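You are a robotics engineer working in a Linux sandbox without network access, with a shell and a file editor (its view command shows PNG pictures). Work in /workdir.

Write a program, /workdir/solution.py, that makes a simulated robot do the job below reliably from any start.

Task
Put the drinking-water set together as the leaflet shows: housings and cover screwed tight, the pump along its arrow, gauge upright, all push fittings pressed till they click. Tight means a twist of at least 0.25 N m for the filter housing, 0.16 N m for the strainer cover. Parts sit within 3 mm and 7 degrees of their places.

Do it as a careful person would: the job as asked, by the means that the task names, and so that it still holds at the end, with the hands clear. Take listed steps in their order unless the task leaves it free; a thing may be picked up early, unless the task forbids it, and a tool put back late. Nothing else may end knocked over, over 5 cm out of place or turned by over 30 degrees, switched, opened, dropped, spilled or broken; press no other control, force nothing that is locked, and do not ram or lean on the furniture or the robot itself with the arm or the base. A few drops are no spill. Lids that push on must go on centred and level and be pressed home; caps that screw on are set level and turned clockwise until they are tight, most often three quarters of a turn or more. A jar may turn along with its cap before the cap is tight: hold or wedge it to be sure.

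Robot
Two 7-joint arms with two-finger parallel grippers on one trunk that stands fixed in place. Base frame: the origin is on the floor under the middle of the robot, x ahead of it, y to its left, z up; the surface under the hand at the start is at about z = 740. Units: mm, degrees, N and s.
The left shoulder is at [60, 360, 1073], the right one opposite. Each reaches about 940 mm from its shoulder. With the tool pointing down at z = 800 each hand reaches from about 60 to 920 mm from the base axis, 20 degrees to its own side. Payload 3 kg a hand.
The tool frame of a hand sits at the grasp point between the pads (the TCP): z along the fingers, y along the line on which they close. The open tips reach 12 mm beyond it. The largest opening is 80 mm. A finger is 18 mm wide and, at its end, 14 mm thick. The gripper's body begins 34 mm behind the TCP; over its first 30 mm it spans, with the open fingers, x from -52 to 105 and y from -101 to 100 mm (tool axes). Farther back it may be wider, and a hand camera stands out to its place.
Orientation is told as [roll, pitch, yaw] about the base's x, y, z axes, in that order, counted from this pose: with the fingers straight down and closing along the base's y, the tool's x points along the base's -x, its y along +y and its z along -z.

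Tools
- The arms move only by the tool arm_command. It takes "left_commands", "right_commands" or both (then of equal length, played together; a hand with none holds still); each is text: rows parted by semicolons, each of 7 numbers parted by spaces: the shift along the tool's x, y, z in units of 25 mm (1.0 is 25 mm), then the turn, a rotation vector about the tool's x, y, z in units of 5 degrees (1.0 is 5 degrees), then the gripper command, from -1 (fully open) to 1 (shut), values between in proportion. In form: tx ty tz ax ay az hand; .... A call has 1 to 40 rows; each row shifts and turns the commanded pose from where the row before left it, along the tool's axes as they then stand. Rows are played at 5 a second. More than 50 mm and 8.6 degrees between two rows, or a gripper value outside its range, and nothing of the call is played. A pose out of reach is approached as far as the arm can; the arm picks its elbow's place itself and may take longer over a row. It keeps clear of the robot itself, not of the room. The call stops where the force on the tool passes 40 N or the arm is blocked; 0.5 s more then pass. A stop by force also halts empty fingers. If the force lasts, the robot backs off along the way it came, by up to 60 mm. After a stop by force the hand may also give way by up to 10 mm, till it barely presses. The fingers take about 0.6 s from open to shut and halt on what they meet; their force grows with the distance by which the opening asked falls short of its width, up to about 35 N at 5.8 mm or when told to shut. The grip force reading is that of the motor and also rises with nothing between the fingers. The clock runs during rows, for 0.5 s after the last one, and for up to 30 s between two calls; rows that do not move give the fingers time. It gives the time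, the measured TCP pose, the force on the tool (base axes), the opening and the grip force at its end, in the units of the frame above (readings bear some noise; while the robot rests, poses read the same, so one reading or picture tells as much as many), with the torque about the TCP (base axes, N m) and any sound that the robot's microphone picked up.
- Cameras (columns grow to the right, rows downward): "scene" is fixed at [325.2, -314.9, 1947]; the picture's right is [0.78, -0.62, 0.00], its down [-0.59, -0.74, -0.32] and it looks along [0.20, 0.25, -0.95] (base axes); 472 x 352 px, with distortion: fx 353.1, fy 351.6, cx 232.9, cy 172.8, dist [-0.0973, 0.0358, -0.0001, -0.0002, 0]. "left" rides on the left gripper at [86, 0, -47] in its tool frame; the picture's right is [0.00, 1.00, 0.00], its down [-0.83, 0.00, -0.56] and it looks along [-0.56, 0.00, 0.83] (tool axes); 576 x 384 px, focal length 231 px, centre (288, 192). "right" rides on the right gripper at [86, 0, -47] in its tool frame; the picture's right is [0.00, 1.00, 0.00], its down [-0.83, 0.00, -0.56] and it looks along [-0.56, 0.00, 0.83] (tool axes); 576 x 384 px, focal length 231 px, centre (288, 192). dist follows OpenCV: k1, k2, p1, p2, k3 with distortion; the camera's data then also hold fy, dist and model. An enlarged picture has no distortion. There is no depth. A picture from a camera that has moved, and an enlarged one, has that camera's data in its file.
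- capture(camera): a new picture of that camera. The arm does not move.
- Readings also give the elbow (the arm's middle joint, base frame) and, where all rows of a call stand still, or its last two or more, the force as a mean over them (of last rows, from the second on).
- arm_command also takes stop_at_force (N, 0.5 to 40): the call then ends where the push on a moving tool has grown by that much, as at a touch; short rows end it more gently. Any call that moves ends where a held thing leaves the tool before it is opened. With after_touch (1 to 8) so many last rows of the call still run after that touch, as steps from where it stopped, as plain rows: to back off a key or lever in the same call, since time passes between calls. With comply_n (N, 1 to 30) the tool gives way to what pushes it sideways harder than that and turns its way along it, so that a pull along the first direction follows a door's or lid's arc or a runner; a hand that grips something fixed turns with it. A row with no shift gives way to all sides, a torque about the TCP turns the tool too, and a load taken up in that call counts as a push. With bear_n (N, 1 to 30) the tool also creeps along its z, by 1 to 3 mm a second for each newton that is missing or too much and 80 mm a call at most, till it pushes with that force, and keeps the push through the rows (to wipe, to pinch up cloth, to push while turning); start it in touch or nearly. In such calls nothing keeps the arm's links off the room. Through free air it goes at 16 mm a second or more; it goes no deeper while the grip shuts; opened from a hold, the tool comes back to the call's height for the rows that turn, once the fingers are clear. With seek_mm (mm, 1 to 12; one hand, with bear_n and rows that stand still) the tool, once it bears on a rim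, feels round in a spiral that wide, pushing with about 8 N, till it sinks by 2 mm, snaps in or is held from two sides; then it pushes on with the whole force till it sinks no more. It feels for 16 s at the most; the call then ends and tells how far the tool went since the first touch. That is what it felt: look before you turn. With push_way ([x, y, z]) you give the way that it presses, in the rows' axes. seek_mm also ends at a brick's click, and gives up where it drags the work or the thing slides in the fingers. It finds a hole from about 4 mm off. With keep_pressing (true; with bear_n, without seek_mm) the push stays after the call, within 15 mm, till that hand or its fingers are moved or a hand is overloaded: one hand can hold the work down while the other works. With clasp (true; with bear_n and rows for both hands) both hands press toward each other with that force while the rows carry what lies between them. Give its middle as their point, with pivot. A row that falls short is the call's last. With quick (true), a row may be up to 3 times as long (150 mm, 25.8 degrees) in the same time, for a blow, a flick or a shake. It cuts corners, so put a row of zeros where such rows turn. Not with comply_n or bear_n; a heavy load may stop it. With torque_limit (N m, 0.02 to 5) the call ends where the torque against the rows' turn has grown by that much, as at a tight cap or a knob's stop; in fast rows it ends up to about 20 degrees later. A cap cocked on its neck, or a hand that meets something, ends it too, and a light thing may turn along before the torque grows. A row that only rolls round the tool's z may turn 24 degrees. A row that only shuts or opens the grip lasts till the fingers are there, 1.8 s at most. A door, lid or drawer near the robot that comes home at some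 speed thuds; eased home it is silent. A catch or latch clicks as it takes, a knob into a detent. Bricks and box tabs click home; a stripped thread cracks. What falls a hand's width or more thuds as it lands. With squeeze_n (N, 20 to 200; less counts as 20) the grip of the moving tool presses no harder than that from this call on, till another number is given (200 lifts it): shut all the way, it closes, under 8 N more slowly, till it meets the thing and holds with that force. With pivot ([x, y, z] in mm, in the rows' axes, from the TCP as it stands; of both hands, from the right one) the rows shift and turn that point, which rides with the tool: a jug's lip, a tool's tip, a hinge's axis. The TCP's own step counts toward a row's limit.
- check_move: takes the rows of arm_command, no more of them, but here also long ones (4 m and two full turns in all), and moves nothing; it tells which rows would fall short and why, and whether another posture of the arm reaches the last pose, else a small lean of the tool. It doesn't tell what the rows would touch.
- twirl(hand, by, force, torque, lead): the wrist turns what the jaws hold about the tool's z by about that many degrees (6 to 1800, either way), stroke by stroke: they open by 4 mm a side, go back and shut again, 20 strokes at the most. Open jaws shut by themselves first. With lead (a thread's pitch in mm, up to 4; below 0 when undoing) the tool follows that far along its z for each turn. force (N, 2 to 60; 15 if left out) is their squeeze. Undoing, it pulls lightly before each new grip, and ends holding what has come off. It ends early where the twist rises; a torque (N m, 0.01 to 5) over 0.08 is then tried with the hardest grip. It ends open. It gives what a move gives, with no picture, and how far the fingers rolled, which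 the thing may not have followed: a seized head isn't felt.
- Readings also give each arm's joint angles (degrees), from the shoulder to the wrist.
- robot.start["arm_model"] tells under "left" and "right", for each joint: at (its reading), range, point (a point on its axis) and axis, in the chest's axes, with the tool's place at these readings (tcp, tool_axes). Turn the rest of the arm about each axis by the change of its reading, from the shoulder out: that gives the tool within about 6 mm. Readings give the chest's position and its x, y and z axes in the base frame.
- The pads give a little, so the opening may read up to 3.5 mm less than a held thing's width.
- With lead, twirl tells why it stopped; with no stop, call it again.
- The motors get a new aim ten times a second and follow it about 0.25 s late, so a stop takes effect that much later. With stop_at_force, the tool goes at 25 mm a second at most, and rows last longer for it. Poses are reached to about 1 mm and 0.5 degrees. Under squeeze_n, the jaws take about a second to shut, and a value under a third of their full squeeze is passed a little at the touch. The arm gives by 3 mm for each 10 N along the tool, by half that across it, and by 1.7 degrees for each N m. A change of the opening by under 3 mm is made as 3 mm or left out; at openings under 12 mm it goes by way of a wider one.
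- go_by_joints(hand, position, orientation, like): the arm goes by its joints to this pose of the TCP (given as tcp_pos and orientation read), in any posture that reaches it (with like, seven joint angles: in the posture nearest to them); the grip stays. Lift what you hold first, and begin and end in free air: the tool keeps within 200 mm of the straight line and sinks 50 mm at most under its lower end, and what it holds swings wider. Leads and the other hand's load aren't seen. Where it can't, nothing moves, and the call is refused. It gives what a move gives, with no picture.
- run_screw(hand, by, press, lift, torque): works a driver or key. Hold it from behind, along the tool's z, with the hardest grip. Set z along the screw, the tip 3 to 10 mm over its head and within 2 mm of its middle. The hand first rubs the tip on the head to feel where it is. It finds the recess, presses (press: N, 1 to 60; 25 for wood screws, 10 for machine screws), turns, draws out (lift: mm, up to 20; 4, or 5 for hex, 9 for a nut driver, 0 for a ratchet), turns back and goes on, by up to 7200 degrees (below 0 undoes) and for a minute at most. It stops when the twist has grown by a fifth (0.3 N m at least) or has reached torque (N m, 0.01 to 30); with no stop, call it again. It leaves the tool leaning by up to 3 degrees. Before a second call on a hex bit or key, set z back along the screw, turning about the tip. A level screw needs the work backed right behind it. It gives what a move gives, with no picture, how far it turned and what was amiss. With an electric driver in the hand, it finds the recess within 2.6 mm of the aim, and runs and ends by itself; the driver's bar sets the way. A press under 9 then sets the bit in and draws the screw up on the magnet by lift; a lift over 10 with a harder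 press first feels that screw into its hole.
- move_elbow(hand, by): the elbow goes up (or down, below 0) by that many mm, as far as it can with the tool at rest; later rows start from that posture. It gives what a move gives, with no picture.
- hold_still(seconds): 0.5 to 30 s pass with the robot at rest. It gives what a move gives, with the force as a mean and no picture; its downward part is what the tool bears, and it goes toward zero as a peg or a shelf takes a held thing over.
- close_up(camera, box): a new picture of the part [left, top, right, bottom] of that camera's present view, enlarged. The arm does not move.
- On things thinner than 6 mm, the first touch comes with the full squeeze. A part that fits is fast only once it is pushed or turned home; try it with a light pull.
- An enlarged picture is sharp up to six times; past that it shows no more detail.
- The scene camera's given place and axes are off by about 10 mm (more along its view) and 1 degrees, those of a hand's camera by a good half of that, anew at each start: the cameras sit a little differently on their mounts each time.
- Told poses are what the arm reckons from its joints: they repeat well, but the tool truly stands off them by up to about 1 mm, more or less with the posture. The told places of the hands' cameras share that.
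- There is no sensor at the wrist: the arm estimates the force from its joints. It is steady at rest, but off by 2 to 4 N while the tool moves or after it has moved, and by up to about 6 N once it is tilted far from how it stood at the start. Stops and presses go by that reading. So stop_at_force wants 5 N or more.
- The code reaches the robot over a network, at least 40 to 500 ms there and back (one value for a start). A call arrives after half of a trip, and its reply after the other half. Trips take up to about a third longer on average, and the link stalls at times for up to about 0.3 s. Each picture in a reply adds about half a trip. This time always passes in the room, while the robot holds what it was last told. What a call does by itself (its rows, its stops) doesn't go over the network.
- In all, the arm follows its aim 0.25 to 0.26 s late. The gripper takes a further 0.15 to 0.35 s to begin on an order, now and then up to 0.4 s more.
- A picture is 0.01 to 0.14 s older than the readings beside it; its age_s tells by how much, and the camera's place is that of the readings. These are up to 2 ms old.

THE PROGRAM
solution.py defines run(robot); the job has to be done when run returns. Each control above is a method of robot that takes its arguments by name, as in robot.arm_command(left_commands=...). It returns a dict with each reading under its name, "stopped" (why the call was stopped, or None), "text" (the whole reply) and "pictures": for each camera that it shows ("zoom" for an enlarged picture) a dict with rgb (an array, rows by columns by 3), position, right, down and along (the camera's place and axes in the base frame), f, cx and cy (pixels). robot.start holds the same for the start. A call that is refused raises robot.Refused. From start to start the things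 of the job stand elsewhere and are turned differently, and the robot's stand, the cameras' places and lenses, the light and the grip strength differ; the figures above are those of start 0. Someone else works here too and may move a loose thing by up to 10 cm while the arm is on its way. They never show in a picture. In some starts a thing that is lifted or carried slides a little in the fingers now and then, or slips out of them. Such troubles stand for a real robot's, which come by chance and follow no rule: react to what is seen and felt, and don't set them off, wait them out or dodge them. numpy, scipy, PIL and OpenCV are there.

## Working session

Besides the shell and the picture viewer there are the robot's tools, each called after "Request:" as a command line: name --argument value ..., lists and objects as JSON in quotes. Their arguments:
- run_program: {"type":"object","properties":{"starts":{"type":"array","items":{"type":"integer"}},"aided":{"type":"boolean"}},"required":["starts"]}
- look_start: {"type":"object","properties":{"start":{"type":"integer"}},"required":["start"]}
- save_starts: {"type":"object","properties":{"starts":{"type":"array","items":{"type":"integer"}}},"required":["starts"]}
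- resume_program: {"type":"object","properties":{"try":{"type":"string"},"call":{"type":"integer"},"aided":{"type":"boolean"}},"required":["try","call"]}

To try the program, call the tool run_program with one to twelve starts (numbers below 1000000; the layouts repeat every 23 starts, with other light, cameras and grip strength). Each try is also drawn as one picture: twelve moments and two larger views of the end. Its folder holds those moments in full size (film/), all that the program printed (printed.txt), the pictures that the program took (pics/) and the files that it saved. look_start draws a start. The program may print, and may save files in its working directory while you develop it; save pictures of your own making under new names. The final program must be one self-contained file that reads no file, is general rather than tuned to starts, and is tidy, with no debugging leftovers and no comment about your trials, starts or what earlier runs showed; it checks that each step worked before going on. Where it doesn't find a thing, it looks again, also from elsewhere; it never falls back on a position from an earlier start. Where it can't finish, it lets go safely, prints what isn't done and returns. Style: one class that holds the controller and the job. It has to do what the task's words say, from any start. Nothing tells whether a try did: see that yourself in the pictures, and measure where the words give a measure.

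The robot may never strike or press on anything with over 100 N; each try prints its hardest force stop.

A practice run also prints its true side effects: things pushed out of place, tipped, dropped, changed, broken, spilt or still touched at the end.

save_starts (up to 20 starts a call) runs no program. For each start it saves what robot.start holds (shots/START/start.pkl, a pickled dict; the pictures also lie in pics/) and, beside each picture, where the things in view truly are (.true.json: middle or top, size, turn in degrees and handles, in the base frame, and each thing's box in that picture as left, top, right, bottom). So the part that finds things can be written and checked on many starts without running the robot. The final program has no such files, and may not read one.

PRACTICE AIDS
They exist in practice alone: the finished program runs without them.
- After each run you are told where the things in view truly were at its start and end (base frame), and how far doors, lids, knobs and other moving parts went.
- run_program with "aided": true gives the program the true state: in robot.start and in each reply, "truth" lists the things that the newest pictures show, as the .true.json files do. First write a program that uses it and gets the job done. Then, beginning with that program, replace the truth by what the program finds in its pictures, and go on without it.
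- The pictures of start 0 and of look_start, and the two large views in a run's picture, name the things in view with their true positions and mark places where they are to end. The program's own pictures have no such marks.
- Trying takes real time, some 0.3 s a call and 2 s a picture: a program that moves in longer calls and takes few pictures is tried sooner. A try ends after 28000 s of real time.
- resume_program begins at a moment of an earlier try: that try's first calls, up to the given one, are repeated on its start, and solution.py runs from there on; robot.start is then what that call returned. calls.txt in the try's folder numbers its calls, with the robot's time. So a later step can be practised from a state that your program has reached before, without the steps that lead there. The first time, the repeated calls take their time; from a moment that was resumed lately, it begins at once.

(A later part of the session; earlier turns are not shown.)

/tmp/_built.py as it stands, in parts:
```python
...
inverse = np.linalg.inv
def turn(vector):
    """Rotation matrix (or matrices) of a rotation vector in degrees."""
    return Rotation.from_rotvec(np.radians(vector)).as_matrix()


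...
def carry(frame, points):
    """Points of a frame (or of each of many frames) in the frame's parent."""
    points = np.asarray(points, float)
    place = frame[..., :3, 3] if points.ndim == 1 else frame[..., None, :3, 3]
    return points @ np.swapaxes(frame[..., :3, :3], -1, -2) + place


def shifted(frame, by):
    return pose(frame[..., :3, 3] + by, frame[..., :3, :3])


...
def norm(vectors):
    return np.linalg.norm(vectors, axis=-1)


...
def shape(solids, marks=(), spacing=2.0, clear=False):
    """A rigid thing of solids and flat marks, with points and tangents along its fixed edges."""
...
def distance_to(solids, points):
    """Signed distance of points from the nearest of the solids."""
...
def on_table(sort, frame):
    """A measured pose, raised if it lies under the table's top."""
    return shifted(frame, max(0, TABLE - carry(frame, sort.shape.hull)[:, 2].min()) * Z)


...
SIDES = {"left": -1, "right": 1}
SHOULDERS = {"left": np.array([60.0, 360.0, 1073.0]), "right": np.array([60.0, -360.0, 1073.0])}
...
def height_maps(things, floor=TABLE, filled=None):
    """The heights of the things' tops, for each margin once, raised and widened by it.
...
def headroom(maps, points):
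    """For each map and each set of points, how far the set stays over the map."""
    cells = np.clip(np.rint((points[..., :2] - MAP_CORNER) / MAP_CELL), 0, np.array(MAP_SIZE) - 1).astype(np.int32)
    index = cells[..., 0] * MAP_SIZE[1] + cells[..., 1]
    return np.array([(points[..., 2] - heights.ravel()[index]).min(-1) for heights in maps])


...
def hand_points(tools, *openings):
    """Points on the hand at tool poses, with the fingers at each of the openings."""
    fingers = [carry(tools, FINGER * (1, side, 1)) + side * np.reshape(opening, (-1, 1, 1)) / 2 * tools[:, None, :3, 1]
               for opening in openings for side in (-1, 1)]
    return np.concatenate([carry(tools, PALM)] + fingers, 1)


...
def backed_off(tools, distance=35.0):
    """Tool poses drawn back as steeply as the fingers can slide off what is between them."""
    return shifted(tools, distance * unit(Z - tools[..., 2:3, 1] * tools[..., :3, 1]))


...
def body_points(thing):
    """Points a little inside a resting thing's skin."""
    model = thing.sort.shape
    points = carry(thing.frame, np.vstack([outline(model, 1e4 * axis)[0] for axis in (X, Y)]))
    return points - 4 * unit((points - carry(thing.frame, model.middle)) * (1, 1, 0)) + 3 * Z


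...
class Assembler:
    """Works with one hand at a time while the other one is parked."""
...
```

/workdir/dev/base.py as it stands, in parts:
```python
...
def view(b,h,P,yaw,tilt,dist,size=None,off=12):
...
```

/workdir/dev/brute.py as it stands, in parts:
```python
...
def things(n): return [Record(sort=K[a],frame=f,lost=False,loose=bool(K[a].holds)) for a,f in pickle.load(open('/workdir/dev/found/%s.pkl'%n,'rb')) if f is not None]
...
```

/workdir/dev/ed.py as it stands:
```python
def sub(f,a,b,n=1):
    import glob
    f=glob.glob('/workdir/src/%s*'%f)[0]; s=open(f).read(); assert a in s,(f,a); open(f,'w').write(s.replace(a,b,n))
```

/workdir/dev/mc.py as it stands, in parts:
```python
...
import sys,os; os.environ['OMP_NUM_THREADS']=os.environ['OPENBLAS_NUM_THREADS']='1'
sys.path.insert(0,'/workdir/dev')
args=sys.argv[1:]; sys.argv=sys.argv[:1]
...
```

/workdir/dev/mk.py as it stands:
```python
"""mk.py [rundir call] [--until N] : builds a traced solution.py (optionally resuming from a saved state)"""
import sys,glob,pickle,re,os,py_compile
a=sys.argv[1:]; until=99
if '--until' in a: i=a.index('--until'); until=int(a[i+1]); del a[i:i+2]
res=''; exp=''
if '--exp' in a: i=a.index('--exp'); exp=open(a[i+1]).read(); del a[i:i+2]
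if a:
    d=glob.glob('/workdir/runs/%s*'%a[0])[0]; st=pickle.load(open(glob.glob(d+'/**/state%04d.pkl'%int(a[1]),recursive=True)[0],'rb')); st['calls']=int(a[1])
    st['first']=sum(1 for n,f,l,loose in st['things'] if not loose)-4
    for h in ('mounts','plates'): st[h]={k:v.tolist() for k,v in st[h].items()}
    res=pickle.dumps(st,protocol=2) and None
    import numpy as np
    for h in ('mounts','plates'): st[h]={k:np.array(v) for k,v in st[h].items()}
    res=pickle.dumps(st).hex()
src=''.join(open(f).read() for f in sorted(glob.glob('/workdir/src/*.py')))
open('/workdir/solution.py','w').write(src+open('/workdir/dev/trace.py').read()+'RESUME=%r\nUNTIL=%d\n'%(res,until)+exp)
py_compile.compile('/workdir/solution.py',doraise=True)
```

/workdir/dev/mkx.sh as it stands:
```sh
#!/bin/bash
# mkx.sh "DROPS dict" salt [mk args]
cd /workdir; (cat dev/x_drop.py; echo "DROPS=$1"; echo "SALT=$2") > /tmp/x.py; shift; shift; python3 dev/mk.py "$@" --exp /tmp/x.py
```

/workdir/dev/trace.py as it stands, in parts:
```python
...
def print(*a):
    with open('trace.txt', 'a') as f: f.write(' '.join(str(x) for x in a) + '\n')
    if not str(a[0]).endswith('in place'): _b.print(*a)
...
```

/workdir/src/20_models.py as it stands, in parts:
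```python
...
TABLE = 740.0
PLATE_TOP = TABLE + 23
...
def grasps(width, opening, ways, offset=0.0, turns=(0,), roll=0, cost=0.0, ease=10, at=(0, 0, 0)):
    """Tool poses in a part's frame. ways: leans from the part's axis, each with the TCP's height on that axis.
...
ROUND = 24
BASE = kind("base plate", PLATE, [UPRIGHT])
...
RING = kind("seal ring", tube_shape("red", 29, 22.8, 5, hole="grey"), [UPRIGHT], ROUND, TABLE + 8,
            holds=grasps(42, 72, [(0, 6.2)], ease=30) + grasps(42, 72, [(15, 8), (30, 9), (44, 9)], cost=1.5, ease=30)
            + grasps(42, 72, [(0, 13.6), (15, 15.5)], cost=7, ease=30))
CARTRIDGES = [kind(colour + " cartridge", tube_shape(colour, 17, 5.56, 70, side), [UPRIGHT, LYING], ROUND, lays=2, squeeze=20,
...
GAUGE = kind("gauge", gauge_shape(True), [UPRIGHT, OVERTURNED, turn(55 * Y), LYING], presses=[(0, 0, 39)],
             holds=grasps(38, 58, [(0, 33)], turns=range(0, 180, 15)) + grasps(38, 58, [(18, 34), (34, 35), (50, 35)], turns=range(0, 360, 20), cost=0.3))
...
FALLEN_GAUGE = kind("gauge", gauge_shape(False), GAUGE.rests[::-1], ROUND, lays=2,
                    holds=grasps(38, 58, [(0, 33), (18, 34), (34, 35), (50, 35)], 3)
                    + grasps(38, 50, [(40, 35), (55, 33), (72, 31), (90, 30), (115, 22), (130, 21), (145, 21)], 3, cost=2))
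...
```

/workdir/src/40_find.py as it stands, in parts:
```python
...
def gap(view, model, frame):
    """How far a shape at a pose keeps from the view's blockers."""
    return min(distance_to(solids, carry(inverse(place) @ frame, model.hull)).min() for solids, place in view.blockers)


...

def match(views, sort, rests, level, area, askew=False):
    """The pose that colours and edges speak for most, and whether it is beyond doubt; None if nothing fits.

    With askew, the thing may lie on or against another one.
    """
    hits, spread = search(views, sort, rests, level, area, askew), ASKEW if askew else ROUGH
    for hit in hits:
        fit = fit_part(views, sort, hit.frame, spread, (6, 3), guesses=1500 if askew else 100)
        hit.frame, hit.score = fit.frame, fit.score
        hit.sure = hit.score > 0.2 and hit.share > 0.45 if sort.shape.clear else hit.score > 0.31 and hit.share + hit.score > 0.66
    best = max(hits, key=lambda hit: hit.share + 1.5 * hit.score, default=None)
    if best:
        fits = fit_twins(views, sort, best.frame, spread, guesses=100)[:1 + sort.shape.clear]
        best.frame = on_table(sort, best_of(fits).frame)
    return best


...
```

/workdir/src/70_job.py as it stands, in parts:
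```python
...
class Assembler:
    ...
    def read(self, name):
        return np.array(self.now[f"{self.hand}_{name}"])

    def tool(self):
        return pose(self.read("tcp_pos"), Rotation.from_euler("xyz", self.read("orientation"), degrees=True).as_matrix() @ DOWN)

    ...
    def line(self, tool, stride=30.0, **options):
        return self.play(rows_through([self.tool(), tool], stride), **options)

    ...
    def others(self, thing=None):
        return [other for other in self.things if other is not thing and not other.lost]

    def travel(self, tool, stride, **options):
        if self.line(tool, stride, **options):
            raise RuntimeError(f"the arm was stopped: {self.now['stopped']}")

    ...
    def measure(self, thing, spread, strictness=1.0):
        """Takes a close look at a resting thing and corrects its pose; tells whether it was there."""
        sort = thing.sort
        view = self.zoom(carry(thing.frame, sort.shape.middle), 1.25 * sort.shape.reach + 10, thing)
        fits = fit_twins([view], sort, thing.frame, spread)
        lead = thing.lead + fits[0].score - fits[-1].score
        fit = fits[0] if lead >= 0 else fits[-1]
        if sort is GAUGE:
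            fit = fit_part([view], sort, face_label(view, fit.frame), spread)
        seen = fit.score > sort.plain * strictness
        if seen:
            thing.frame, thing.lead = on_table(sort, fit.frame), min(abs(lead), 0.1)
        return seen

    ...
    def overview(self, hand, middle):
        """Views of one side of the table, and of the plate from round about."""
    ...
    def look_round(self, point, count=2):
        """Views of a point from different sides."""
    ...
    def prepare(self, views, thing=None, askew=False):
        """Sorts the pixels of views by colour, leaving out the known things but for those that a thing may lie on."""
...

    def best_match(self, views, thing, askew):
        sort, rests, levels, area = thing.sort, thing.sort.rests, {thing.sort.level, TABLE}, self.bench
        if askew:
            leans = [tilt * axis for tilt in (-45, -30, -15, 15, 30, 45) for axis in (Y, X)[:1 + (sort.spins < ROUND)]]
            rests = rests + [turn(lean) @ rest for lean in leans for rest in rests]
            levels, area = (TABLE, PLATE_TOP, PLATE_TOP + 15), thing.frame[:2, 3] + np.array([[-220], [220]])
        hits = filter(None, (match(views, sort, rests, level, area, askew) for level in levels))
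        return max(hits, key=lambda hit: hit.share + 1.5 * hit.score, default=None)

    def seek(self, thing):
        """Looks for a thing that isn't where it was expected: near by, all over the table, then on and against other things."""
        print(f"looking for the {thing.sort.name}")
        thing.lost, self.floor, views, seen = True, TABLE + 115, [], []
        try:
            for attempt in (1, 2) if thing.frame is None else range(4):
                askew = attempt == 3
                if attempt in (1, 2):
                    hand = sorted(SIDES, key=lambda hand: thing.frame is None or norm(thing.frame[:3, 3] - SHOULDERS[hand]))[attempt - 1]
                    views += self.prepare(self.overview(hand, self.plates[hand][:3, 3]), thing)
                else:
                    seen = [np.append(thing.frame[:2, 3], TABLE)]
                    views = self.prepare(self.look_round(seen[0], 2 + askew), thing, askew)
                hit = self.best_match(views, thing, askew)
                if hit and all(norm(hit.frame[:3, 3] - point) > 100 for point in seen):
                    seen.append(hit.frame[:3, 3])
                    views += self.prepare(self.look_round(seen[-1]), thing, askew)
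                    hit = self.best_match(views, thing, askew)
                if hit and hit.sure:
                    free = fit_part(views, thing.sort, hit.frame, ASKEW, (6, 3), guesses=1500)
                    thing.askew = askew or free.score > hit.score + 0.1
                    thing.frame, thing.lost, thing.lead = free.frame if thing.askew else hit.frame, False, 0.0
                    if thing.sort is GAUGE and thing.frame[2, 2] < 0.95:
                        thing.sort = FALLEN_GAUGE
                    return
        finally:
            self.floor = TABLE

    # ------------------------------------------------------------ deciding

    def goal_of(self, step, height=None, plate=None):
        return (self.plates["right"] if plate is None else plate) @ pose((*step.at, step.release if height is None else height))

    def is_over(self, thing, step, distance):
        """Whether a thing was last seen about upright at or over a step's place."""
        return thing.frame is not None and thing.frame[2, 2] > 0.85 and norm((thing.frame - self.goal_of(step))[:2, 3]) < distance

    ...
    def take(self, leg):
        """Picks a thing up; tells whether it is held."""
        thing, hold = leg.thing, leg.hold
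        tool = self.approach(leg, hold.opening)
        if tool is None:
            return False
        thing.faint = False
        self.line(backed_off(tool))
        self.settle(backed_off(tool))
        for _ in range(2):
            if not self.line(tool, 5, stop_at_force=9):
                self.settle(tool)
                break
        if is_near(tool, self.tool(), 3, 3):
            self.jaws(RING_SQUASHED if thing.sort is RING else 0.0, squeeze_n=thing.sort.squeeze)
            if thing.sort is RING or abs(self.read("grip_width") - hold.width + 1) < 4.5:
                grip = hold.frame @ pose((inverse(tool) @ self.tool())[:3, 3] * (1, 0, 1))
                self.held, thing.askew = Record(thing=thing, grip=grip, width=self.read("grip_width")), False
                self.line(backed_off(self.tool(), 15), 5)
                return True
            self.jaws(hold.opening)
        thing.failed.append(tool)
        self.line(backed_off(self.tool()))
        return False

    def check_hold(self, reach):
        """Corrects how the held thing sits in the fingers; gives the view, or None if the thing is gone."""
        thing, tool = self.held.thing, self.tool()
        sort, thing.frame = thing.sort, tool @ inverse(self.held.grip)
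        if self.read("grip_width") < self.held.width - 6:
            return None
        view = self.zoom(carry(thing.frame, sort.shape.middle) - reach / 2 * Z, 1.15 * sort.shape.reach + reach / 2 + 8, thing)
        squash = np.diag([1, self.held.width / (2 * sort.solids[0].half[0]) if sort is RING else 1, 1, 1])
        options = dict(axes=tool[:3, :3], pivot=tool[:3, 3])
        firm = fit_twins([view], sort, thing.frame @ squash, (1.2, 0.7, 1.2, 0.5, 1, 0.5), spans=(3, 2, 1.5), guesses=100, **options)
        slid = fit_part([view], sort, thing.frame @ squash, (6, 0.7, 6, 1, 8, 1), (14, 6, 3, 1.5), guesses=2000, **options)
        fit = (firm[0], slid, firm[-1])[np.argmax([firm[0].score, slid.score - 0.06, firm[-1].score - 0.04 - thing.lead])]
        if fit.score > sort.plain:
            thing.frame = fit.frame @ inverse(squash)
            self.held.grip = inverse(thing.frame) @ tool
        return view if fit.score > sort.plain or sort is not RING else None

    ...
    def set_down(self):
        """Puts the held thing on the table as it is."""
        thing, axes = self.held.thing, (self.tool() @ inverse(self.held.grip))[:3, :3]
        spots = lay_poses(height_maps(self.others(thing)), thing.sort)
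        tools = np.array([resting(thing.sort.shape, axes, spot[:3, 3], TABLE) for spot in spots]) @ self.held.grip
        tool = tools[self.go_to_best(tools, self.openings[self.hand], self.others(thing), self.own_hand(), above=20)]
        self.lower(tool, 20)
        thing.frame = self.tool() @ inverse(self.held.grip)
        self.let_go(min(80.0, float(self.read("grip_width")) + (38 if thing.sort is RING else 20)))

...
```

```bash
cd /workdir; cat > /tmp/e.py <<'E'
import sys; sys.path.insert(0,'/workdir/dev')
from ed import sub
s=open('/workdir/src/70_job.py').read()
a=s.index('    def best_match'); b=s.index('    # ------------------------------------------------------------ deciding')
s=s[:a]+'''    def best_match(self, views, thing, askew):
        """What speaks most for a thing that rests on the table or, with askew, leans somewhere near its last place."""
        sort, rests, levels, area = thing.sort, thing.sort.rests, {thing.sort.level, TABLE}, self.bench
        if askew:
            leans = [tilt * axis for tilt in (-45, -30, -15, 15, 30, 45) for axis in (Y, X)[:1 + (sort.spins < ROUND)]]
            rests = rests + [turn(lean) @ rest for lean in leans for rest in rests]
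            levels, area = (TABLE, PLATE_TOP, PLATE_TOP + 15), thing.frame[:2, 3] + np.array([[-220], [220]])
        return max(filter(None, (match(views, sort, rests, level, area, askew) for level in levels)), key=merit, default=None)

    def seek(self, thing):
        """Looks for a thing that isn't where it was expected: near by, all over the table, then on and against other things."""
        print(f"looking for the {thing.sort.name}")
        thing.lost, self.floor, views, seen = True, TABLE + 115, [], []
        try:
            for attempt in (1, 2) if thing.frame is None else range(4):
                askew = attempt == 3
                if attempt in (1, 2):
                    hand = sorted(SIDES, key=lambda hand: thing.frame is None or norm(thing.frame[:3, 3] - SHOULDERS[hand]))[attempt - 1]
                    views += self.prepare(self.overview(hand, self.plates[hand][:3, 3]), thing)
                else:
                    seen = [np.append(thing.frame[:2, 3], TABLE)]
                    views = self.prepare(self.look_round(seen[0], 2 + askew), thing, askew)
                hit = self.best_match(views, thing, askew)
                if hit and all(norm(hit.frame[:3, 3] - point) > 100 for point in seen):
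                    seen.append(hit.frame[:3, 3])
                    views += self.prepare(self.look_round(seen[-1]), thing, askew)
                    hit = self.best_match(views, thing, askew)
                if hit and hit.sure:
                    return self.note_found(thing, hit, views)
        finally:
            self.floor = TABLE

    def note_found(self, thing, hit, views):
        """Notes a thing's new pose; where it is close to others, it is checked for leaning on them."""
        thing.frame = hit.frame
        if not hit.askew and headroom(height_maps(self.others(), floor=0)[2:3], body_points(thing)) < 0:
            leaning = self.best_match(self.prepare(views, thing, True), thing, True)
            if leaning and leaning.sure and merit(leaning) > merit(hit) + 0.2:
                hit = leaning
        thing.frame, thing.askew, thing.lost, thing.lead = self.surfaced(thing.sort, hit.frame), hit.askew, False, 0.0
        if thing.sort is GAUGE and thing.frame[2, 2] < 0.95:
            thing.sort = FALLEN_GAUGE

    def surfaced(self, sort, frame):
        """A measured pose, raised if it lies a little under the top of the table or the plate."""
        depth = -distance_to(BASE.solids[:1], carry(inverse(self.plates["right"]) @ frame, sort.shape.hull)).min()
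        return on_table(sort, shifted(frame, np.clip(depth, 0, 3) * Z))

'''+s[b:]
open('/workdir/src/70_job.py','w').write(s)
sub('70','thing.frame, thing.lead = on_table(sort, fit.frame), min','thing.frame, thing.lead = self.surfaced(sort, fit.frame), min')
sub('70','''                self.line(backed_off(self.tool(), 15), 5)''','''                self.travel(backed_off(self.tool(), 15), 5)''')
sub('70','''        if fit.score > sort.plain:
            thing.frame = fit.frame @ inverse(squash)
            self.held.grip = inverse(thing.frame) @ tool
        return view if fit.score > sort.plain or sort is not RING else None''','''        if sort is RING and fit.score < 0.4:
            return None
        if fit.score > sort.plain:
            thing.frame = fit.frame @ inverse(squash)
            self.held.grip = inverse(thing.frame) @ tool
        return view''')
sub('70','''for spot in spots]) @ self.held.grip
''','''for spot in spots]) @ self.held.grip
        tools = shifted(tools, max(0, TABLE + 2 - hand_points(tools[:1], 80)[..., 2].min()) * Z)
''')
sub('40','''        hit.frame, hit.score = fit.frame, fit.score
''','''        hit.frame, hit.score, hit.askew = fit.frame, fit.score, askew
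''')
sub('40','''    best = max(hits, key=lambda hit: hit.share + 1.5 * hit.score, default=None)''','''    best = max(hits, key=merit, default=None)''')
sub('40','''def match(views''','''def merit(hit):
    return hit.share + 1.5 * hit.score


def match(views''')
sub('40','''    return min(distance_to(solids, carry(inverse(place) @ frame, model.hull)).min() for solids, place in view.blockers)''',
'''    points = np.maximum(carry(frame, model.hull), (-np.inf, -np.inf, TABLE + 11))
    return min(distance_to(solids, carry(inverse(place), points)).min() for solids, place in view.blockers)''')
sub('20','''            + grasps(42, 72, [(0, 13.6), (15, 15.5)], cost=7, ease=30))''','''            + grasps(42, 72, [(0, 13.6), (15, 15.5)], cost=7, ease=30) + grasps(42, 63, [(0, 10), (0, 14.2), (15, 16.1), (30, 17.1)], cost=12, ease=30))''')
E
python3 /tmp/e.py;  dev/mkx.sh "{'ring':(1,1,'plate')}" 2 --until 3
```

```text
(no output)
```

Request:
run_program --starts '[0,1,2,5]'

```text
start 0: the program ran to its end; ended at 1477 s after 825 calls; force stops 0; side effects: none; picture: runs/073_start0/film.png
truly, at the start (base frame, mm): seal ring middle [522.0, 329.0, 750.0], turned -96.0 degrees; white cartridge middle [604.0, 225.0, 775.0], turned -85.0 degrees; seal ring middle [612.0, 319.0, 750.0], turned -96.0 degrees; black cartridge middle [384.0, 249.0, 775.0], turned -12.0 degrees; seal ring middle [701.0, 309.0, 750.0], turned -96.0 degrees; orange cartridge middle [819.0, 322.0, 775.0], turned -74.0 degrees; strainer mesh middle [583.0, 463.0, 757.0], turned 6.0 degrees; filter housing middle [918.0, -346.0, 768.0], turned 166.0 degrees; filter housing middle [815.0, -208.0, 768.0], turned -89.0 degrees; filter housing middle [466.0, 149.0, 768.0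], turned 35.0 degrees; strainer cover middle [528.0, -16.0, 760.0], turned -29.0 degrees; water pump middle [715.0, -421.0, 765.0], turned -146.0 degrees; link pipe middle [449.0, -337.0, 748.0], turned -78.0 degrees; blue hose tail middle [456.0, -80.0, 749.0], turned 45.0 degrees; link pipe middle [890.0, -476.0, 748.0], turned 110.0 degrees; green hose tail middle [817.0, -488.0, 749.0], turned 60.0 degrees
truly, at the end (base frame, mm): seal ring middle [619.0, 91.0, 766.0], turned 3.0 degrees; white cartridge middle [604.0, 225.0, 775.0], turned -85.0 degrees; seal ring middle [672.0, 69.0, 771.0], turned -60.0 degrees; black cartridge middle [384.0, 249.0, 775.0], turned -12.0 degrees; seal ring middle [677.0, 91.0, 766.0], turned 2.0 degrees; orange cartridge middle [819.0, 322.0, 775.0], turned -74.0 degrees; strainer mesh middle [583.0, 463.0, 757.0], turned 6.0 degrees; filter housing middle [918.0, -346.0, 768.0], turned 166.0 degrees; filter housing middle [815.0, -208.0, 768.0], turned -89.0 degrees; filter housing middle [466.0, 149.0, 768.0], turned 35.0 degrees; strainer cover middle [528.0, -16.0, 760.0], turned -29.0 degrees; water pump middle [715.0, -421.0, 765.0], turned -146.0 degrees; link pipe middle [449.0, -337.0, 748.0], turned -78.0 degrees; blue hose tail middle [456.0, -80.0, 749.0], turned 45.0 degrees; link pipe middle [890.0, -476.0, 748.0], turned 110.0 degrees; green hose tail middle [817.0, -488.0, 749.0], turned 60.0 degrees
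DROPPED seal ring [698.2  53.4 844.7] c=50
injected
looking for the seal ring
DROPPED seal ring [626.9  80.  852.1] c=110
injected
looking for the seal ring
DROPPED seal ring [670.9  66.5 845.5] c=172
injected
looking for the seal ring
the arm was stopped: stopped in row 3 (right hand): the held thing left the tool; the commanded pose is now the measured one
looking for the seal ring
the arm was stopped: stopped in row 2 (right hand): the held thing left the tool; the commanded pose is now the measured one
looking for the seal ring
the arm was stopped: stopped in row 2 (right hand): the held thing left the tool; the commanded pose is now the measured one
looking for the seal ring
the arm was stopped: stopped in row 2 (right hand): the held thing left the tool; the commanded pose is now the measured one
looking for the seal ring
the arm was stopped: stopped in row 3 (right hand): the held thing left the tool; the commanded pose is now the measured one
looking for the seal ring
the arm was stopped: stopped in row 3 (right hand): the held thing left the tool; the commanded pose is now the measured one
looking for the seal ring
the arm was stopped: stopped in row 3 (right hand): the held thing left the tool; the commanded pose is now the measured one
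looking for the seal ring
the arm was stopped: stopped in row 3 (right hand): the held thing left the tool; the commanded pose is now the measured one
looking for the seal ring
the arm was stopped: stopped in row 2 (right hand): the held thing left the tool; the commanded pose is now the measured one
looking for the seal ring
the arm was stopped: stopped in row 3 (right hand): the held thing left the tool; the commanded pose is now the measured one
looking for the seal ring
the arm was stopped: stopped in row 3 (right hand): the held thing left the tool; the commanded pose is now the measured one
looking for the seal ring
stopped: the seal ring can't be brought to its place
not done: seal ring, seal ring, seal ring, white cartridge, black cartridge, orange cartridge, filter housing, filter housing, filter housing, strainer mesh, strainer cover, pump, link pipe, link pipe, blue hose tail, green hose tail, gauge
cpu 153 calls 825

start 1: the program ran to its end; ended at 495 s after 258 calls; force stops 0; side effects: none; picture: runs/073_start1/film.png
truly, at the start (base frame, mm): seal ring middle [564.0, 360.0, 750.0], turned -104.0 degrees; white cartridge middle [521.0, -33.0, 775.0], turned -39.0 degrees; seal ring middle [651.0, 338.0, 750.0], turned -104.0 degrees; black cartridge middle [657.0, 172.0, 775.0], turned -168.0 degrees; seal ring middle [738.0, 315.0, 750.0], turned -104.0 degrees; orange cartridge middle [523.0, 68.0, 775.0], turned 119.0 degrees; strainer mesh middle [827.0, 278.0, 757.0], turned 40.0 degrees; filter housing middle [797.0, -226.0, 768.0], turned 49.0 degrees; filter housing middle [740.0, -538.0, 768.0], turned 88.0 degrees; filter housing middle [764.0, 163.0, 768.0], turned -162.0 degrees; strainer cover middle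 [575.0, 204.0, 760.0], turned -115.0 degrees; water pump middle [851.0, -485.0, 765.0], turned -174.0 degrees; link pipe middle [514.0, -238.0, 748.0], turned 122.0 degrees; blue hose tail middle [806.0, -332.0, 749.0], turned -98.0 degrees; link pipe middle [702.0, -404.0, 748.0], turned 16.0 degrees; green hose tail middle [437.0, -349.0, 749.0], turned 107.0 degrees
truly, at the end (base frame, mm): 
DROPPED seal ring [697.1  -0.  825.4] c=49
injected
looking for the seal ring
DROPPED seal ring [ 704.9 -179.4  832.7] c=110
injected
looking for the seal ring
DROPPED seal ring [679.   59.5 828.4] c=186
injected
looking for the seal ring
stopped: there is no way to fetch the seal ring
not done: seal ring, white cartridge, black cartridge, orange cartridge, filter housing, filter housing, filter housing, strainer mesh, strainer cover, pump, link pipe, link pipe, blue hose tail, green hose tail, gauge
cpu 59 calls 258

start 2: the program ran to its end; ended at 660 s after 394 calls; force stops 1, the hardest at 40 N; side effects: none; picture: runs/073_start2/film.png
truly, at the start (base frame, mm): seal ring middle [632.0, 368.0, 750.0], turned -84.0 degrees; white cartridge middle [418.0, 268.0, 775.0], turned -25.0 degrees; seal ring middle [721.0, 377.0, 750.0], turned -84.0 degrees; black cartridge middle [513.0, 27.0, 775.0], turned -31.0 degrees; seal ring middle [811.0, 386.0, 750.0], turned -84.0 degrees; orange cartridge middle [547.0, 213.0, 775.0], turned 63.0 degrees; strainer mesh middle [542.0, 97.0, 757.0], turned -147.0 degrees; filter housing middle [819.0, -36.0, 768.0], turned -147.0 degrees; filter housing middle [829.0, -244.0, 768.0], turned 55.0 degrees; filter housing middle [788.0, 212.0, 768.0], turned 46.0 degrees; strainer cover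 middle [785.0, 67.0, 760.0], turned -3.0 degrees; water pump middle [453.0, -173.0, 765.0], turned -152.0 degrees; link pipe middle [852.0, -377.0, 748.0], turned -113.0 degrees; blue hose tail middle [544.0, -225.0, 749.0], turned -48.0 degrees; link pipe middle [741.0, -389.0, 748.0], turned 137.0 degrees; green hose tail middle [426.0, -305.0, 749.0], turned 40.0 degrees
truly, at the end (base frame, mm): seal ring middle [711.0, -138.0, 766.0], turned 98.0 degrees; white cartridge middle [418.0, 268.0, 775.0], turned -25.0 degrees; seal ring middle [713.0, 38.0, 766.0], turned 55.0 degrees; black cartridge middle [513.0, 27.0, 775.0], turned -31.0 degrees; seal ring middle [711.0, -50.0, 766.0], turned -106.0 degrees; orange cartridge middle [547.0, 213.0, 775.0], turned 63.0 degrees; strainer mesh middle [542.0, 97.0, 757.0], turned -147.0 degrees; filter housing middle [389.0, 27.0, 768.0], turned -121.0 degrees; filter housing middle [829.0, -244.0, 768.0], turned 55.0 degrees; filter housing middle [788.0, 212.0, 768.0], turned 46.0 degrees; strainer cover middle [785.0, 67.0, 760.0], turned -3.0 degrees; water pump middle [453.0, -173.0, 765.0], turned -152.0 degrees; link pipe middle [852.0, -377.0, 748.0], turned -113.0 degrees; blue hose tail middle [544.0, -225.0, 749.0], turned -48.0 degrees; link pipe middle [741.0, -389.0, 748.0], turned 137.0 degrees; green hose tail middle [426.0, -305.0, 749.0], turned 40.0 degrees
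DROPPED seal ring [701.1  34.5 835.2] c=74
injected
looking for the seal ring
DROPPED seal ring [666.2 134.8 827.6] c=137
injected
looking for the seal ring
DROPPED seal ring [ 694.5 -129.5  831.8] c=158
injected
looking for the seal ring
the seal ring has slipped out
looking for the seal ring
the set is together
cpu 67 calls 394

start 5: the program ran to its end; ended at 1831 s after 1055 calls; force stops 0; side effects: none; picture: runs/073_start5/film.png
truly, at the start (base frame, mm): seal ring middle [567.0, 483.0, 750.0], turned -97.0 degrees; white cartridge middle [473.0, 324.0, 775.0], turned -73.0 degrees; seal ring middle [657.0, 472.0, 750.0], turned -97.0 degrees; black cartridge middle [498.0, 3.0, 775.0], turned -108.0 degrees; seal ring middle [746.0, 461.0, 750.0], turned -97.0 degrees; orange cartridge middle [493.0, 210.0, 775.0], turned -170.0 degrees; strainer mesh middle [848.0, 364.0, 757.0], turned 148.0 degrees; filter housing middle [686.0, -338.0, 768.0], turned -147.0 degrees; filter housing middle [752.0, -422.0, 768.0], turned -11.0 degrees; filter housing middle [846.0, 428.0, 768.0], turned 6.0 degrees; strainer cover middle [708.0, 305.0, 760.0], turned 28.0 degrees; water pump middle [445.0, -165.0, 765.0], turned 101.0 degrees; link pipe middle [820.0, -55.0, 748.0], turned 89.0 degrees; blue hose tail middle [515.0, -64.0, 749.0], turned 8.0 degrees; link pipe middle [755.0, -202.0, 748.0], turned -88.0 degrees; green hose tail middle [479.0, -440.0, 749.0], turned -6.0 degrees
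truly, at the end (base frame, mm): seal ring middle [713.0, -38.0, 766.0], turned 20.0 degrees; white cartridge middle [473.0, 324.0, 775.0], turned -73.0 degrees; seal ring middle [623.0, 183.0, 766.0], turned 51.0 degrees; black cartridge middle [498.0, 3.0, 775.0], turned -108.0 degrees; seal ring middle [747.0, 95.0, 766.0], turned -176.0 degrees; orange cartridge middle [493.0, 210.0, 775.0], turned -170.0 degrees; strainer mesh middle [848.0, 364.0, 757.0], turned 148.0 degrees; filter housing middle [686.0, -338.0, 768.0], turned -147.0 degrees; filter housing middle [752.0, -422.0, 768.0], turned -11.0 degrees; filter housing middle [846.0, 428.0, 768.0], turned 6.0 degrees; strainer cover middle [708.0, 305.0, 760.0], turned 28.0 degrees; water pump middle [445.0, -165.0, 765.0], turned 101.0 degrees; link pipe middle [420.0, -310.0, 748.0], turned -150.0 degrees; blue hose tail middle [515.0, -64.0, 749.0], turned 8.0 degrees; link pipe middle [755.0, -202.0, 748.0], turned -88.0 degrees; green hose tail middle [479.0, -440.0, 749.0], turned -6.0 degrees
 for the seal ring
DROPPED seal ring [731.4  99.9 839.1] c=198
injected
looking for the seal ring
the arm was stopped: stopped in row 3 (left hand): the held thing left the tool; the commanded pose is now the measured one
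looking for the seal ring
the arm was stopped: stopped in row 3 (left hand): the held thing left the tool; the commanded pose is now the measured one
looking for the seal ring
the arm was stopped: stopped in row 3 (left hand): the held thing left the tool; the commanded pose is now the measured one
looking for the seal ring
the arm was stopped: stopped in row 3 (left hand): the held thing left the tool; the commanded pose is now the measured one
looking for the seal ring
the arm was stopped: stopped in row 3 (left hand): the held thing left the tool; the commanded pose is now the measured one
looking for the seal ring
the arm was stopped: stopped in row 3 (left hand): the held thing left the tool; the commanded pose is now the measured one
looking for the seal ring
the arm was stopped: stopped in row 2 (left hand): the held thing left the tool; the commanded pose is now the measured one
looking for the seal ring
the arm was stopped: stopped in row 3 (left hand): the held thing left the tool; the commanded pose is now the measured one
looking for the seal ring
the arm was stopped: stopped in row 2 (left hand): the held thing left the tool; the commanded pose is now the measured one
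looking for the seal ring
the arm was stopped: stopped in row 2 (left hand): the held thing left the tool; the commanded pose is now the measured one
looking for the seal ring
the arm was stopped: stopped in row 2 (left hand): the held thing left the tool; the commanded pose is now the measured one
looking for the seal ring
the arm was stopped: stopped in row 3 (left hand): the held thing left the tool; the commanded pose is now the measured one
looking for the seal ring
the arm was stopped: stopped in row 2 (left hand): the held thing left the tool; the commanded pose is now the measured one
looking for the seal ring
the arm was stopped: stopped in row 3 (left hand): the held thing left the tool; the commanded pose is now the measured one
looking for the seal ring
stopped: the seal ring can't be brought to its place
not done: seal ring, seal ring, white cartridge, black cartridge, orange cartridge, filter housing, filter housing, filter housing, strainer mesh, strainer cover, pump, link pipe, link pipe, blue hose tail, green hose tail, gauge
cpu 161 calls 1055
```

```bash
cd /workdir; cat > dev/tr.sh <<'E'
#!/bin/bash
# tr.sh RUNDIR : brief trace
sed -n '/> mount/,$p' /workdir/runs/$1/trace.txt | grep "DROPPED\|< seek\|> bring\|> shove\|left the tool;\|< take False\|< mount\|40\.\? N\|< lower False\|slipped\|stopped:\|set_down\|< fasten None" | grep -v "^the arm" | sed 's/  */ /g; s/\[ /[/g; s/t=[0-9.]* //; s/yaw-\?[0-9]*//g; s/heard None rolled None//' | cut -c1-${2:-150}
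E
chmod +x dev/tr.sh; for s in 0 1 2 5; do echo == $s; dev/tr.sh 073_start$s | head -21; done
```

```text
== 0
 > bring c=32 seal ring left 15h>15h mode 11 cost 9.1 last True from [701.5 309.6 746.7] ax[-0. 0. 100.]  to [712.1 -138. 779.7] ax[0. -0. 100.] 
DROPPED seal ring [698.2 53.4 844.7] c=50
 < seek False [676.7 91.1 764.6] ax[-1. 1. 100.] 
 > bring c=93 seal ring left 15h>15h mode 11 cost 9.9 last True from [522.8 329.9 746.8] ax[-0. -0. 100.]  to [712.1 -138. 779.7] ax[0. -0. 100.] 
DROPPED seal ring [626.9 80. 852.1] c=110
 < seek False [620.2 84. 764.4] ax[-1. 1. 100.] 
 > bring c=153 seal ring left 44h>44h mode 7 cost 8.0 last True from [612.2 319.6 747. ] ax[-0. 0. 100.]  to [712.1 -138. 779.7] ax[0. -0. 100.] 
DROPPED seal ring [670.9 66.5 845.5] c=172
 < seek False [671.8 68.9 769.2] ax[1. -18. 98.] 
 > bring c=215 seal ring right 31h>30h mode 40 cost 15.8 last True from [620.2 84. 764.4] ax[-1. 1. 100.]  to [712.1 -138. 779.7] ax[0. -0. 100.] 
 . arm_command {} c=224 tcp [619.5 84.9 841.7] F [-1.9 0.9 0.4] w 36.0  STOP the held thing left the tool; the commanded pose
 < seek False [623.3 88.6 770.8] ax[-23. 5. 97.] 
 > bring c=267 seal ring right 5>15h mode 32 cost 9.3 last True from [623.3 88.6 770.8] ax[-23. 5. 97.]  to [712.1 -138. 779.7] ax[0. -0. 100.] 
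 . arm_command {} c=277 tcp [619.5 88.2 852.9] F [-0.6 0.4 1. ] w 35.9  STOP the held thing left the tool; the commanded pose
 < seek False [624.3 92.9 770.7] ax[-22. 7. 97.] 
 > bring c=320 seal ring right 7hr>15h mode 32 cost 9.5 last True from [624.3 92.9 770.7] ax[-22. 7. 97.]  to [712.1 -138. 779.7] ax[0. -0. 100.] 
 . arm_command {} c=334 tcp [619.5 92.1 835.2] F [0.2 1.3 -0.1] w 36.0  STOP the held thing left the tool; the commanded pose
 < seek False [625. 91.9 770.6] ax[-21. 9. 97.] 
 > bring c=377 seal ring right 5>15h mode 32 cost 9.3 last True from [625. 91.9 770.6] ax[-21. 9. 97.]  to [712.1 -138. 779.7] ax[0. -0. 100.] 
 . arm_command {} c=387 tcp [621.2 91.5 857.3] F [0.3 1.1 -0.5] w 35.9  STOP the held thing left the tool; the commanded pose
 < seek False [623.6 92. 770.6] ax[-22. 4. 97.] 
== 1
 > bring c=32 seal ring left 30h>30h mode 5 cost 3.9 last True from [650.5 337.7 747.4] ax[0. 0. 100.]  to [712. -189.3 780.4] ax[0. 0. 100.] 
DROPPED seal ring [697.1 -0. 825.4] c=49
 < seek False [654.1 6. 764.6] ax[-1. -0. 100.] 
 > bring c=93 seal ring left 30h>30h mode 5 cost 4.4 last True from [737.6 315.5 747.1] ax[0. -0. 100.]  to [712. -189.3 780.4] ax[0. 0. 100.] 
DROPPED seal ring [704.9 -179.4 832.7] c=110
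 < seek False [712. -188.5 776.5] ax[-23. 35. 91.] 
< mount True
 > bring c=168 seal ring left 0>0 mode 1 cost 3.5 last True from [563.5 360.5 747. ] ax[0. 0. 100.]  to [712.6 -13.3 780.3] ax[0. 0. 100.] 
DROPPED seal ring [679. 59.5 828.4] c=186
 < seek False [687.3 57.6 775.6] ax[-38. 9. 92.] 
 > bring c=231 seal ring right 8h>30h mode 26 cost 4.2 last True from [687.3 57.6 775.6] ax[-38. 9. 92.]  to [712.6 -13.3 780.3] ax[0. 0. 100.] 
 . arm_command {'squeeze_n': 200} c=241 tcp [683.4 58.8 784.5] F [-0.7 -0.1 2.5] w 35.0  STOP the held thing left the tool; the commanded pose
< mount True
stopped: there is no way to fetch the seal ring
== 2
 > bring c=56 seal ring left 15h>15h mode 3 cost 3.7 last True from [718.5 376.9 749.7] ax[0. 0. 100.]  to [711.6 -137.8 779.6] ax[0. 0. 100.] 
DROPPED seal ring [701.1 34.5 835.2] c=74
 < seek False [711.5 37.8 775.6] ax[-39. -14. 91.] 
 > bring c=118 seal ring left 30h>30h mode 5 cost 4.6 last True from [629.3 368. 750.1] ax[0. 0. 100.]  to [711.6 -137.8 779.6] ax[0. 0. 100.] 
DROPPED seal ring [666.2 134.8 827.6] c=137
 < seek False [666. 184.1 740. ] ax[0. 0. 100.] 
 > bring c=145 seal ring left 15h>15h mode 3 cost 4.0 last True from [808.1 385.9 749.5] ax[0. 0. 100.]  to [711.6 -137.8 779.6] ax[0. 0. 100.] 
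DROPPED seal ring [694.5 -129.5 831.8] c=158
 < seek False [660.4 -142.4 764.3] ax[-1. -1. 100.] 
 > bring c=205 seal ring left 15l>15l mode 10 cost 9.7 last True from [666. 184.1 740. ] ax[0. 0. 100.]  to [711.6 -137.8 779.6] ax[0. 0. 100.] 
 . arm_command {'stop_at_force': 9} c=278 tcp [713.1 -138.3 785.8] F [0.4 -1.4 0.2] w 47.0  STOP the force on the tool passed its limit at 40 N (
< mount True
< mount True
 > bring c=294 seal ring right 14h>15h mode 38 cost 15.4 last True from [660.4 -142.4 764.3] ax[-1. -1. 100.]  to [711.7 -49.8 779.6] ax[0. 0. 100.] 
the seal ring has slipped out
 < seek False [657.7 -163.6 764.3] ax[1. 2. 100.] 
 > bring c=357 seal ring right 31l>30l mode 39 cost 17.1 last True from [657.7 -163.6 764.3] ax[1. 2. 100.]  to [711.7 -49.8 779.6] ax[0. 0. 100.] 
< mount True
== 5
 > bring c=51 seal ring left 0>0 mode 1 cost 2.5 last True from [657.2 472.2 747.2] ax[-0. 0. 100.]  to [712.3 -38.3 779.1] ax[0. 0. 100.] 
DROPPED seal ring [692.6 173.9 851. ] c=72
 < seek False [630.5 181.7 763.5] ax[0. -1. 100.] 
 > bring c=117 seal ring left 0>0 mode 1 cost 1.8 last True from [567.9 483.5 747. ] ax[-0. -0. 100.]  to [712.3 -38.3 779.1] ax[0. 0. 100.] 
DROPPED seal ring [671.7 141.2 855.2] c=136
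 < seek False [683.1 134.5 775.3] ax[-42. -6. 91.] 
 > bring c=181 seal ring left 0>0 mode 1 cost 2.7 last True from [746.5 461.4 747. ] ax[-0. 0. 100.]  to [712.3 -38.3 779.1] ax[0. 0. 100.] 
DROPPED seal ring [731.4 99.9 839.1] c=198
 < seek False [747.9 94.9 763.4] ax[-1. -0. 100.] 
 > bring c=243 seal ring left 10l>15h mode 3 cost 2.9 last True from [683.1 134.5 775.3] ax[-42. -6. 91.]  to [712.3 -38.3 779.1] ax[0. 0. 100.] 
< mount True
 > bring c=267 seal ring left 1>0 mode 14 cost 15.2 last True from [630.5 181.7 763.5] ax[0. -1. 100.]  to [712.5 137.7 779. ] ax[0. 0. 100.] 
 . arm_command {} c=280 tcp [630.1 181.6 842.9] F [-0.4 -0.2 -0.5] w 35.7  STOP the held thing left the tool; the commanded pose
 < seek False [627.9 181.9 763.6] ax[1. -2. 100.] 
 > bring c=324 seal ring left 14h>15h mode 11 cost 10.0 last True from [627.9 181.9 763.6] ax[1. -2. 100.]  to [712.5 137.7 779. ] ax[0. 0. 100.] 
 . arm_command {} c=333 tcp [627.5 182.3 847.1] F [0.6 0.3 -1.3] w 35.9  STOP the held thing left the tool; the commanded pose
 < seek False [626.4 185.3 763.4] ax[-1. -1. 100.] 
 > bring c=375 seal ring left 1>0 mode 14 cost 16.0 last True from [626.4 185.3 763.4] ax[-1. -1. 100.]  to [712.5 137.7 779. ] ax[0. 0. 100.] 
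 . arm_command {} c=391 tcp [626.7 185.7 838.9] F [-1.5 -0.5 0.5] w 35.9  STOP the held thing left the tool; the commanded pose
 < seek False [627.5 187.3 763.3] ax[0. -0. 100.] 
 > bring c=435 seal ring left 0>0 mode 14 cost 15.2 last True from [627.5 187.3 763.3] ax[0. -0. 100.]  to [712.5 137.7 779. ] ax[0. 0. 100.] 
```

```bash
cd /workdir; cat >> dev/x_drop.py <<'E'
_oldmount = Assembler.mount
def _mount(s, step):
    try: return _oldmount(s, step)
    except RuntimeError as e:
        print('stopped: GAVE UP', e)
        if s.held: raise
        ths = [t for t in s.things if t.sort.name == step.sort.name and t.loose]
        ths[0].loose = False
        return False
Assembler.mount = _mount
_oldprint = print
def print(*a):
    if str(a[0]).startswith(('DROPPED', 'injected', 'looking', 'the arm was stopped: stopped in row')):
        with open('trace.txt', 'a') as f: f.write(' '.join(str(x) for x in a) + '\n')
    else: _oldprint(*a)
E
dev/mkx.sh "{'cartridge':(.7,1,'plate'),'housing':(.5,1,'plate'),'strainer':(1,1,'plate'),'pump':(1,1,'plate'),'link':(.7,1,'plate'),'tail':(.7,1,'plate'),'gauge':(1,1,'plate')}" 2
```

```text
(no output)
```

Request:
run_program --starts '[7,9,12]'

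```text
start 7: the program ran to its end; ended at 2420 s after 1230 calls; force stops 0; side effects: none; picture: runs/074_start7/film.png
truly, at the start (base frame, mm): seal ring middle [583.0, 380.0, 750.0], turned -86.0 degrees; white cartridge middle [812.0, 218.0, 775.0], turned 4.0 degrees; seal ring middle [673.0, 386.0, 750.0], turned -86.0 degrees; black cartridge middle [408.0, 178.0, 775.0], turned -37.0 degrees; seal ring middle [763.0, 393.0, 750.0], turned -86.0 degrees; orange cartridge middle [493.0, 114.0, 775.0], turned 14.0 degrees; strainer mesh middle [815.0, 163.0, 757.0], turned 46.0 degrees; filter housing middle [915.0, -297.0, 768.0], turned -8.0 degrees; filter housing middle [767.0, -554.0, 768.0], turned -91.0 degrees; filter housing middle [872.0, 422.0, 768.0], turned 113.0 degrees; strainer cover middle [729.0, 209.0, 760.0], turned -118.0 degrees; water pump middle [757.0, -299.0, 765.0], turned -123.0 degrees; link pipe middle [455.0, -374.0, 748.0], turned -135.0 degrees; blue hose tail middle [444.0, -185.0, 749.0], turned 42.0 degrees; link pipe middle [500.0, -68.0, 748.0], turned 81.0 degrees; green hose tail middle [829.0, -446.0, 749.0], turned -102.0 degrees
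truly, at the end (base frame, mm): seal ring middle [712.0, -50.0, 766.0], turned -166.0 degrees; white cartridge middle [712.0, 38.0, 819.0], turned -21.0 degrees; seal ring middle [711.0, 37.0, 766.0], turned -165.0 degrees; black cartridge middle [712.0, -51.0, 819.0], turned 39.0 degrees; seal ring middle [713.0, -139.0, 766.0], turned -132.0 degrees; orange cartridge middle [712.0, -138.0, 819.0], turned -141.0 degrees; strainer mesh middle [657.0, 68.0, 775.0], turned -148.0 degrees; filter housing middle [1053.0, -265.0, 768.0], turned -157.0 degrees; filter housing middle [788.0, -9.0, 768.0], turned -177.0 degrees; filter housing middle [712.0, 38.0, 821.0], turned -71.0 degrees; strainer cover middle [643.0, 119.0, 792.0], turned 90.0 degrees; water pump middle [625.0, -50.0, 789.0], turned -90.0 degrees; link pipe middle [625.0, 5.0, 820.0], turned 90.0 degrees; blue hose tail middle [688.0, 68.0, 773.0], turned -25.0 degrees; link pipe middle [625.0, -106.0, 820.0], turned 90.0 degrees; green hose tail middle [712.0, -202.0, 794.0], turned -162.0 degrees
stopped: GAVE UP there is no way to fetch the filter housing
stopped: GAVE UP there is no way to fetch the filter housing
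stopped: GAVE UP there is no way to fetch the strainer mesh
stopped: GAVE UP there is no way to fetch the strainer cover
stopped: GAVE UP there is no way to fetch the blue hose tail
not done: filter housing, filter housing, strainer mesh, strainer cover, blue hose tail
cpu 619 calls 1230

start 9: the program ran to its end; ended at 2423 s after 1370 calls; force stops 1, the hardest at 40 N; side effects: none; picture: runs/074_start9/film.png
truly, at the start (base frame, mm): seal ring middle [502.0, 344.0, 750.0], turned -84.0 degrees; white cartridge middle [823.0, 114.0, 775.0], turned 50.0 degrees; seal ring middle [592.0, 353.0, 750.0], turned -84.0 degrees; black cartridge middle [448.0, 420.0, 775.0], turned -97.0 degrees; seal ring middle [681.0, 362.0, 750.0], turned -84.0 degrees; orange cartridge middle [642.0, 187.0, 775.0], turned 45.0 degrees; strainer mesh middle [531.0, 11.0, 757.0], turned -178.0 degrees; filter housing middle [795.0, -279.0, 768.0], turned -1.0 degrees; filter housing middle [731.0, -467.0, 768.0], turned -26.0 degrees; filter housing middle [851.0, 257.0, 768.0], turned -47.0 degrees; strainer cover middle [862.0, 380.0, 760.0], turned 101.0 degrees; water pump middle [809.0, -133.0, 765.0], turned 105.0 degrees; link pipe middle [458.0, -538.0, 748.0], turned -13.0 degrees; blue hose tail middle [364.0, -390.0, 749.0], turned 106.0 degrees; link pipe middle [442.0, -180.0, 748.0], turned -105.0 degrees; green hose tail middle [730.0, -243.0, 749.0], turned -104.0 degrees
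truly, at the end (base frame, mm): seal ring middle [712.0, -50.0, 766.0], turned -164.0 degrees; white cartridge middle [712.0, 38.0, 819.0], turned -32.0 degrees; seal ring middle [713.0, -139.0, 766.0], turned 52.0 degrees; black cartridge middle [713.0, -50.0, 819.0], turned 147.0 degrees; seal ring middle [711.0, 37.0, 766.0], turned -146.0 degrees; orange cartridge middle [712.0, -139.0, 819.0], turned 30.0 degrees; strainer mesh middle [625.0, 87.0, 795.0], turned -73.0 degrees; filter housing middle [712.0, -138.0, 821.0], turned 45.0 degrees; filter housing middle [712.0, 38.0, 821.0], turned -136.0 degrees; filter housing middle [712.0, -50.0, 821.0], turned -136.0 degrees; strainer cover middle [650.0, 120.0, 792.0], turned 58.0 degrees; water pump middle [625.0, -50.0, 789.0], turned -90.0 degrees; link pipe middle [636.0, 35.0, 772.0], turned 114.0 degrees; blue hose tail middle [712.0, 102.0, 794.0], turned -3.0 degrees; link pipe middle [625.0, -106.0, 820.0], turned -90.0 degrees; green hose tail middle [712.0, -202.0, 794.0], turned 126.0 degrees
stopped: GAVE UP there is no way to fetch the strainer cover
not done: strainer cover, link pipe
cpu 335 calls 1370

start 12: the program ran to its end; ended at 2850 s after 1568 calls; force stops 2, the hardest at 1340 N; side effects: wf housing2 on the floor; picture: runs/074_start12/film.png
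truly, at the start (base frame, mm): seal ring middle [638.0, 411.0, 750.0], turned -99.0 degrees; white cartridge middle [595.0, 205.0, 775.0], turned -51.0 degrees; seal ring middle [727.0, 397.0, 750.0], turned -99.0 degrees; black cartridge middle [469.0, 139.0, 775.0], turned 102.0 degrees; seal ring middle [816.0, 383.0, 750.0], turned -99.0 degrees; orange cartridge middle [454.0, 13.0, 775.0], turned -32.0 degrees; strainer mesh middle [656.0, 301.0, 757.0], turned 11.0 degrees; filter housing middle [827.0, -300.0, 792.0], turned -85.0 degrees; filter housing middle [817.0, -200.0, 768.0], turned 43.0 degrees; filter housing middle [816.0, 48.0, 768.0], turned 98.0 degrees; strainer cover middle [509.0, -63.0, 760.0], turned 140.0 degrees; water pump middle [800.0, -468.0, 765.0], turned 175.0 degrees; link pipe middle [461.0, -162.0, 748.0], turned 19.0 degrees; blue hose tail middle [659.0, -440.0, 749.0], turned -172.0 degrees; link pipe middle [709.0, -351.0, 748.0], turned 166.0 degrees; green hose tail middle [703.0, -284.0, 749.0], turned -79.0 degrees
truly, at the end (base frame, mm): 
the arm was stopped: stopped (left hand): the held thing left the tool; the commanded pose is now the measured one
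stopped: GAVE UP there is no way to fetch the filter housing
stopped: GAVE UP there is no way to fetch the pump
the arm was stopped: stopped (left hand): the held thing left the tool; the commanded pose is now the measured one
not done: filter housing, strainer mesh, pump, link pipe
cpu 505 calls 1568
```

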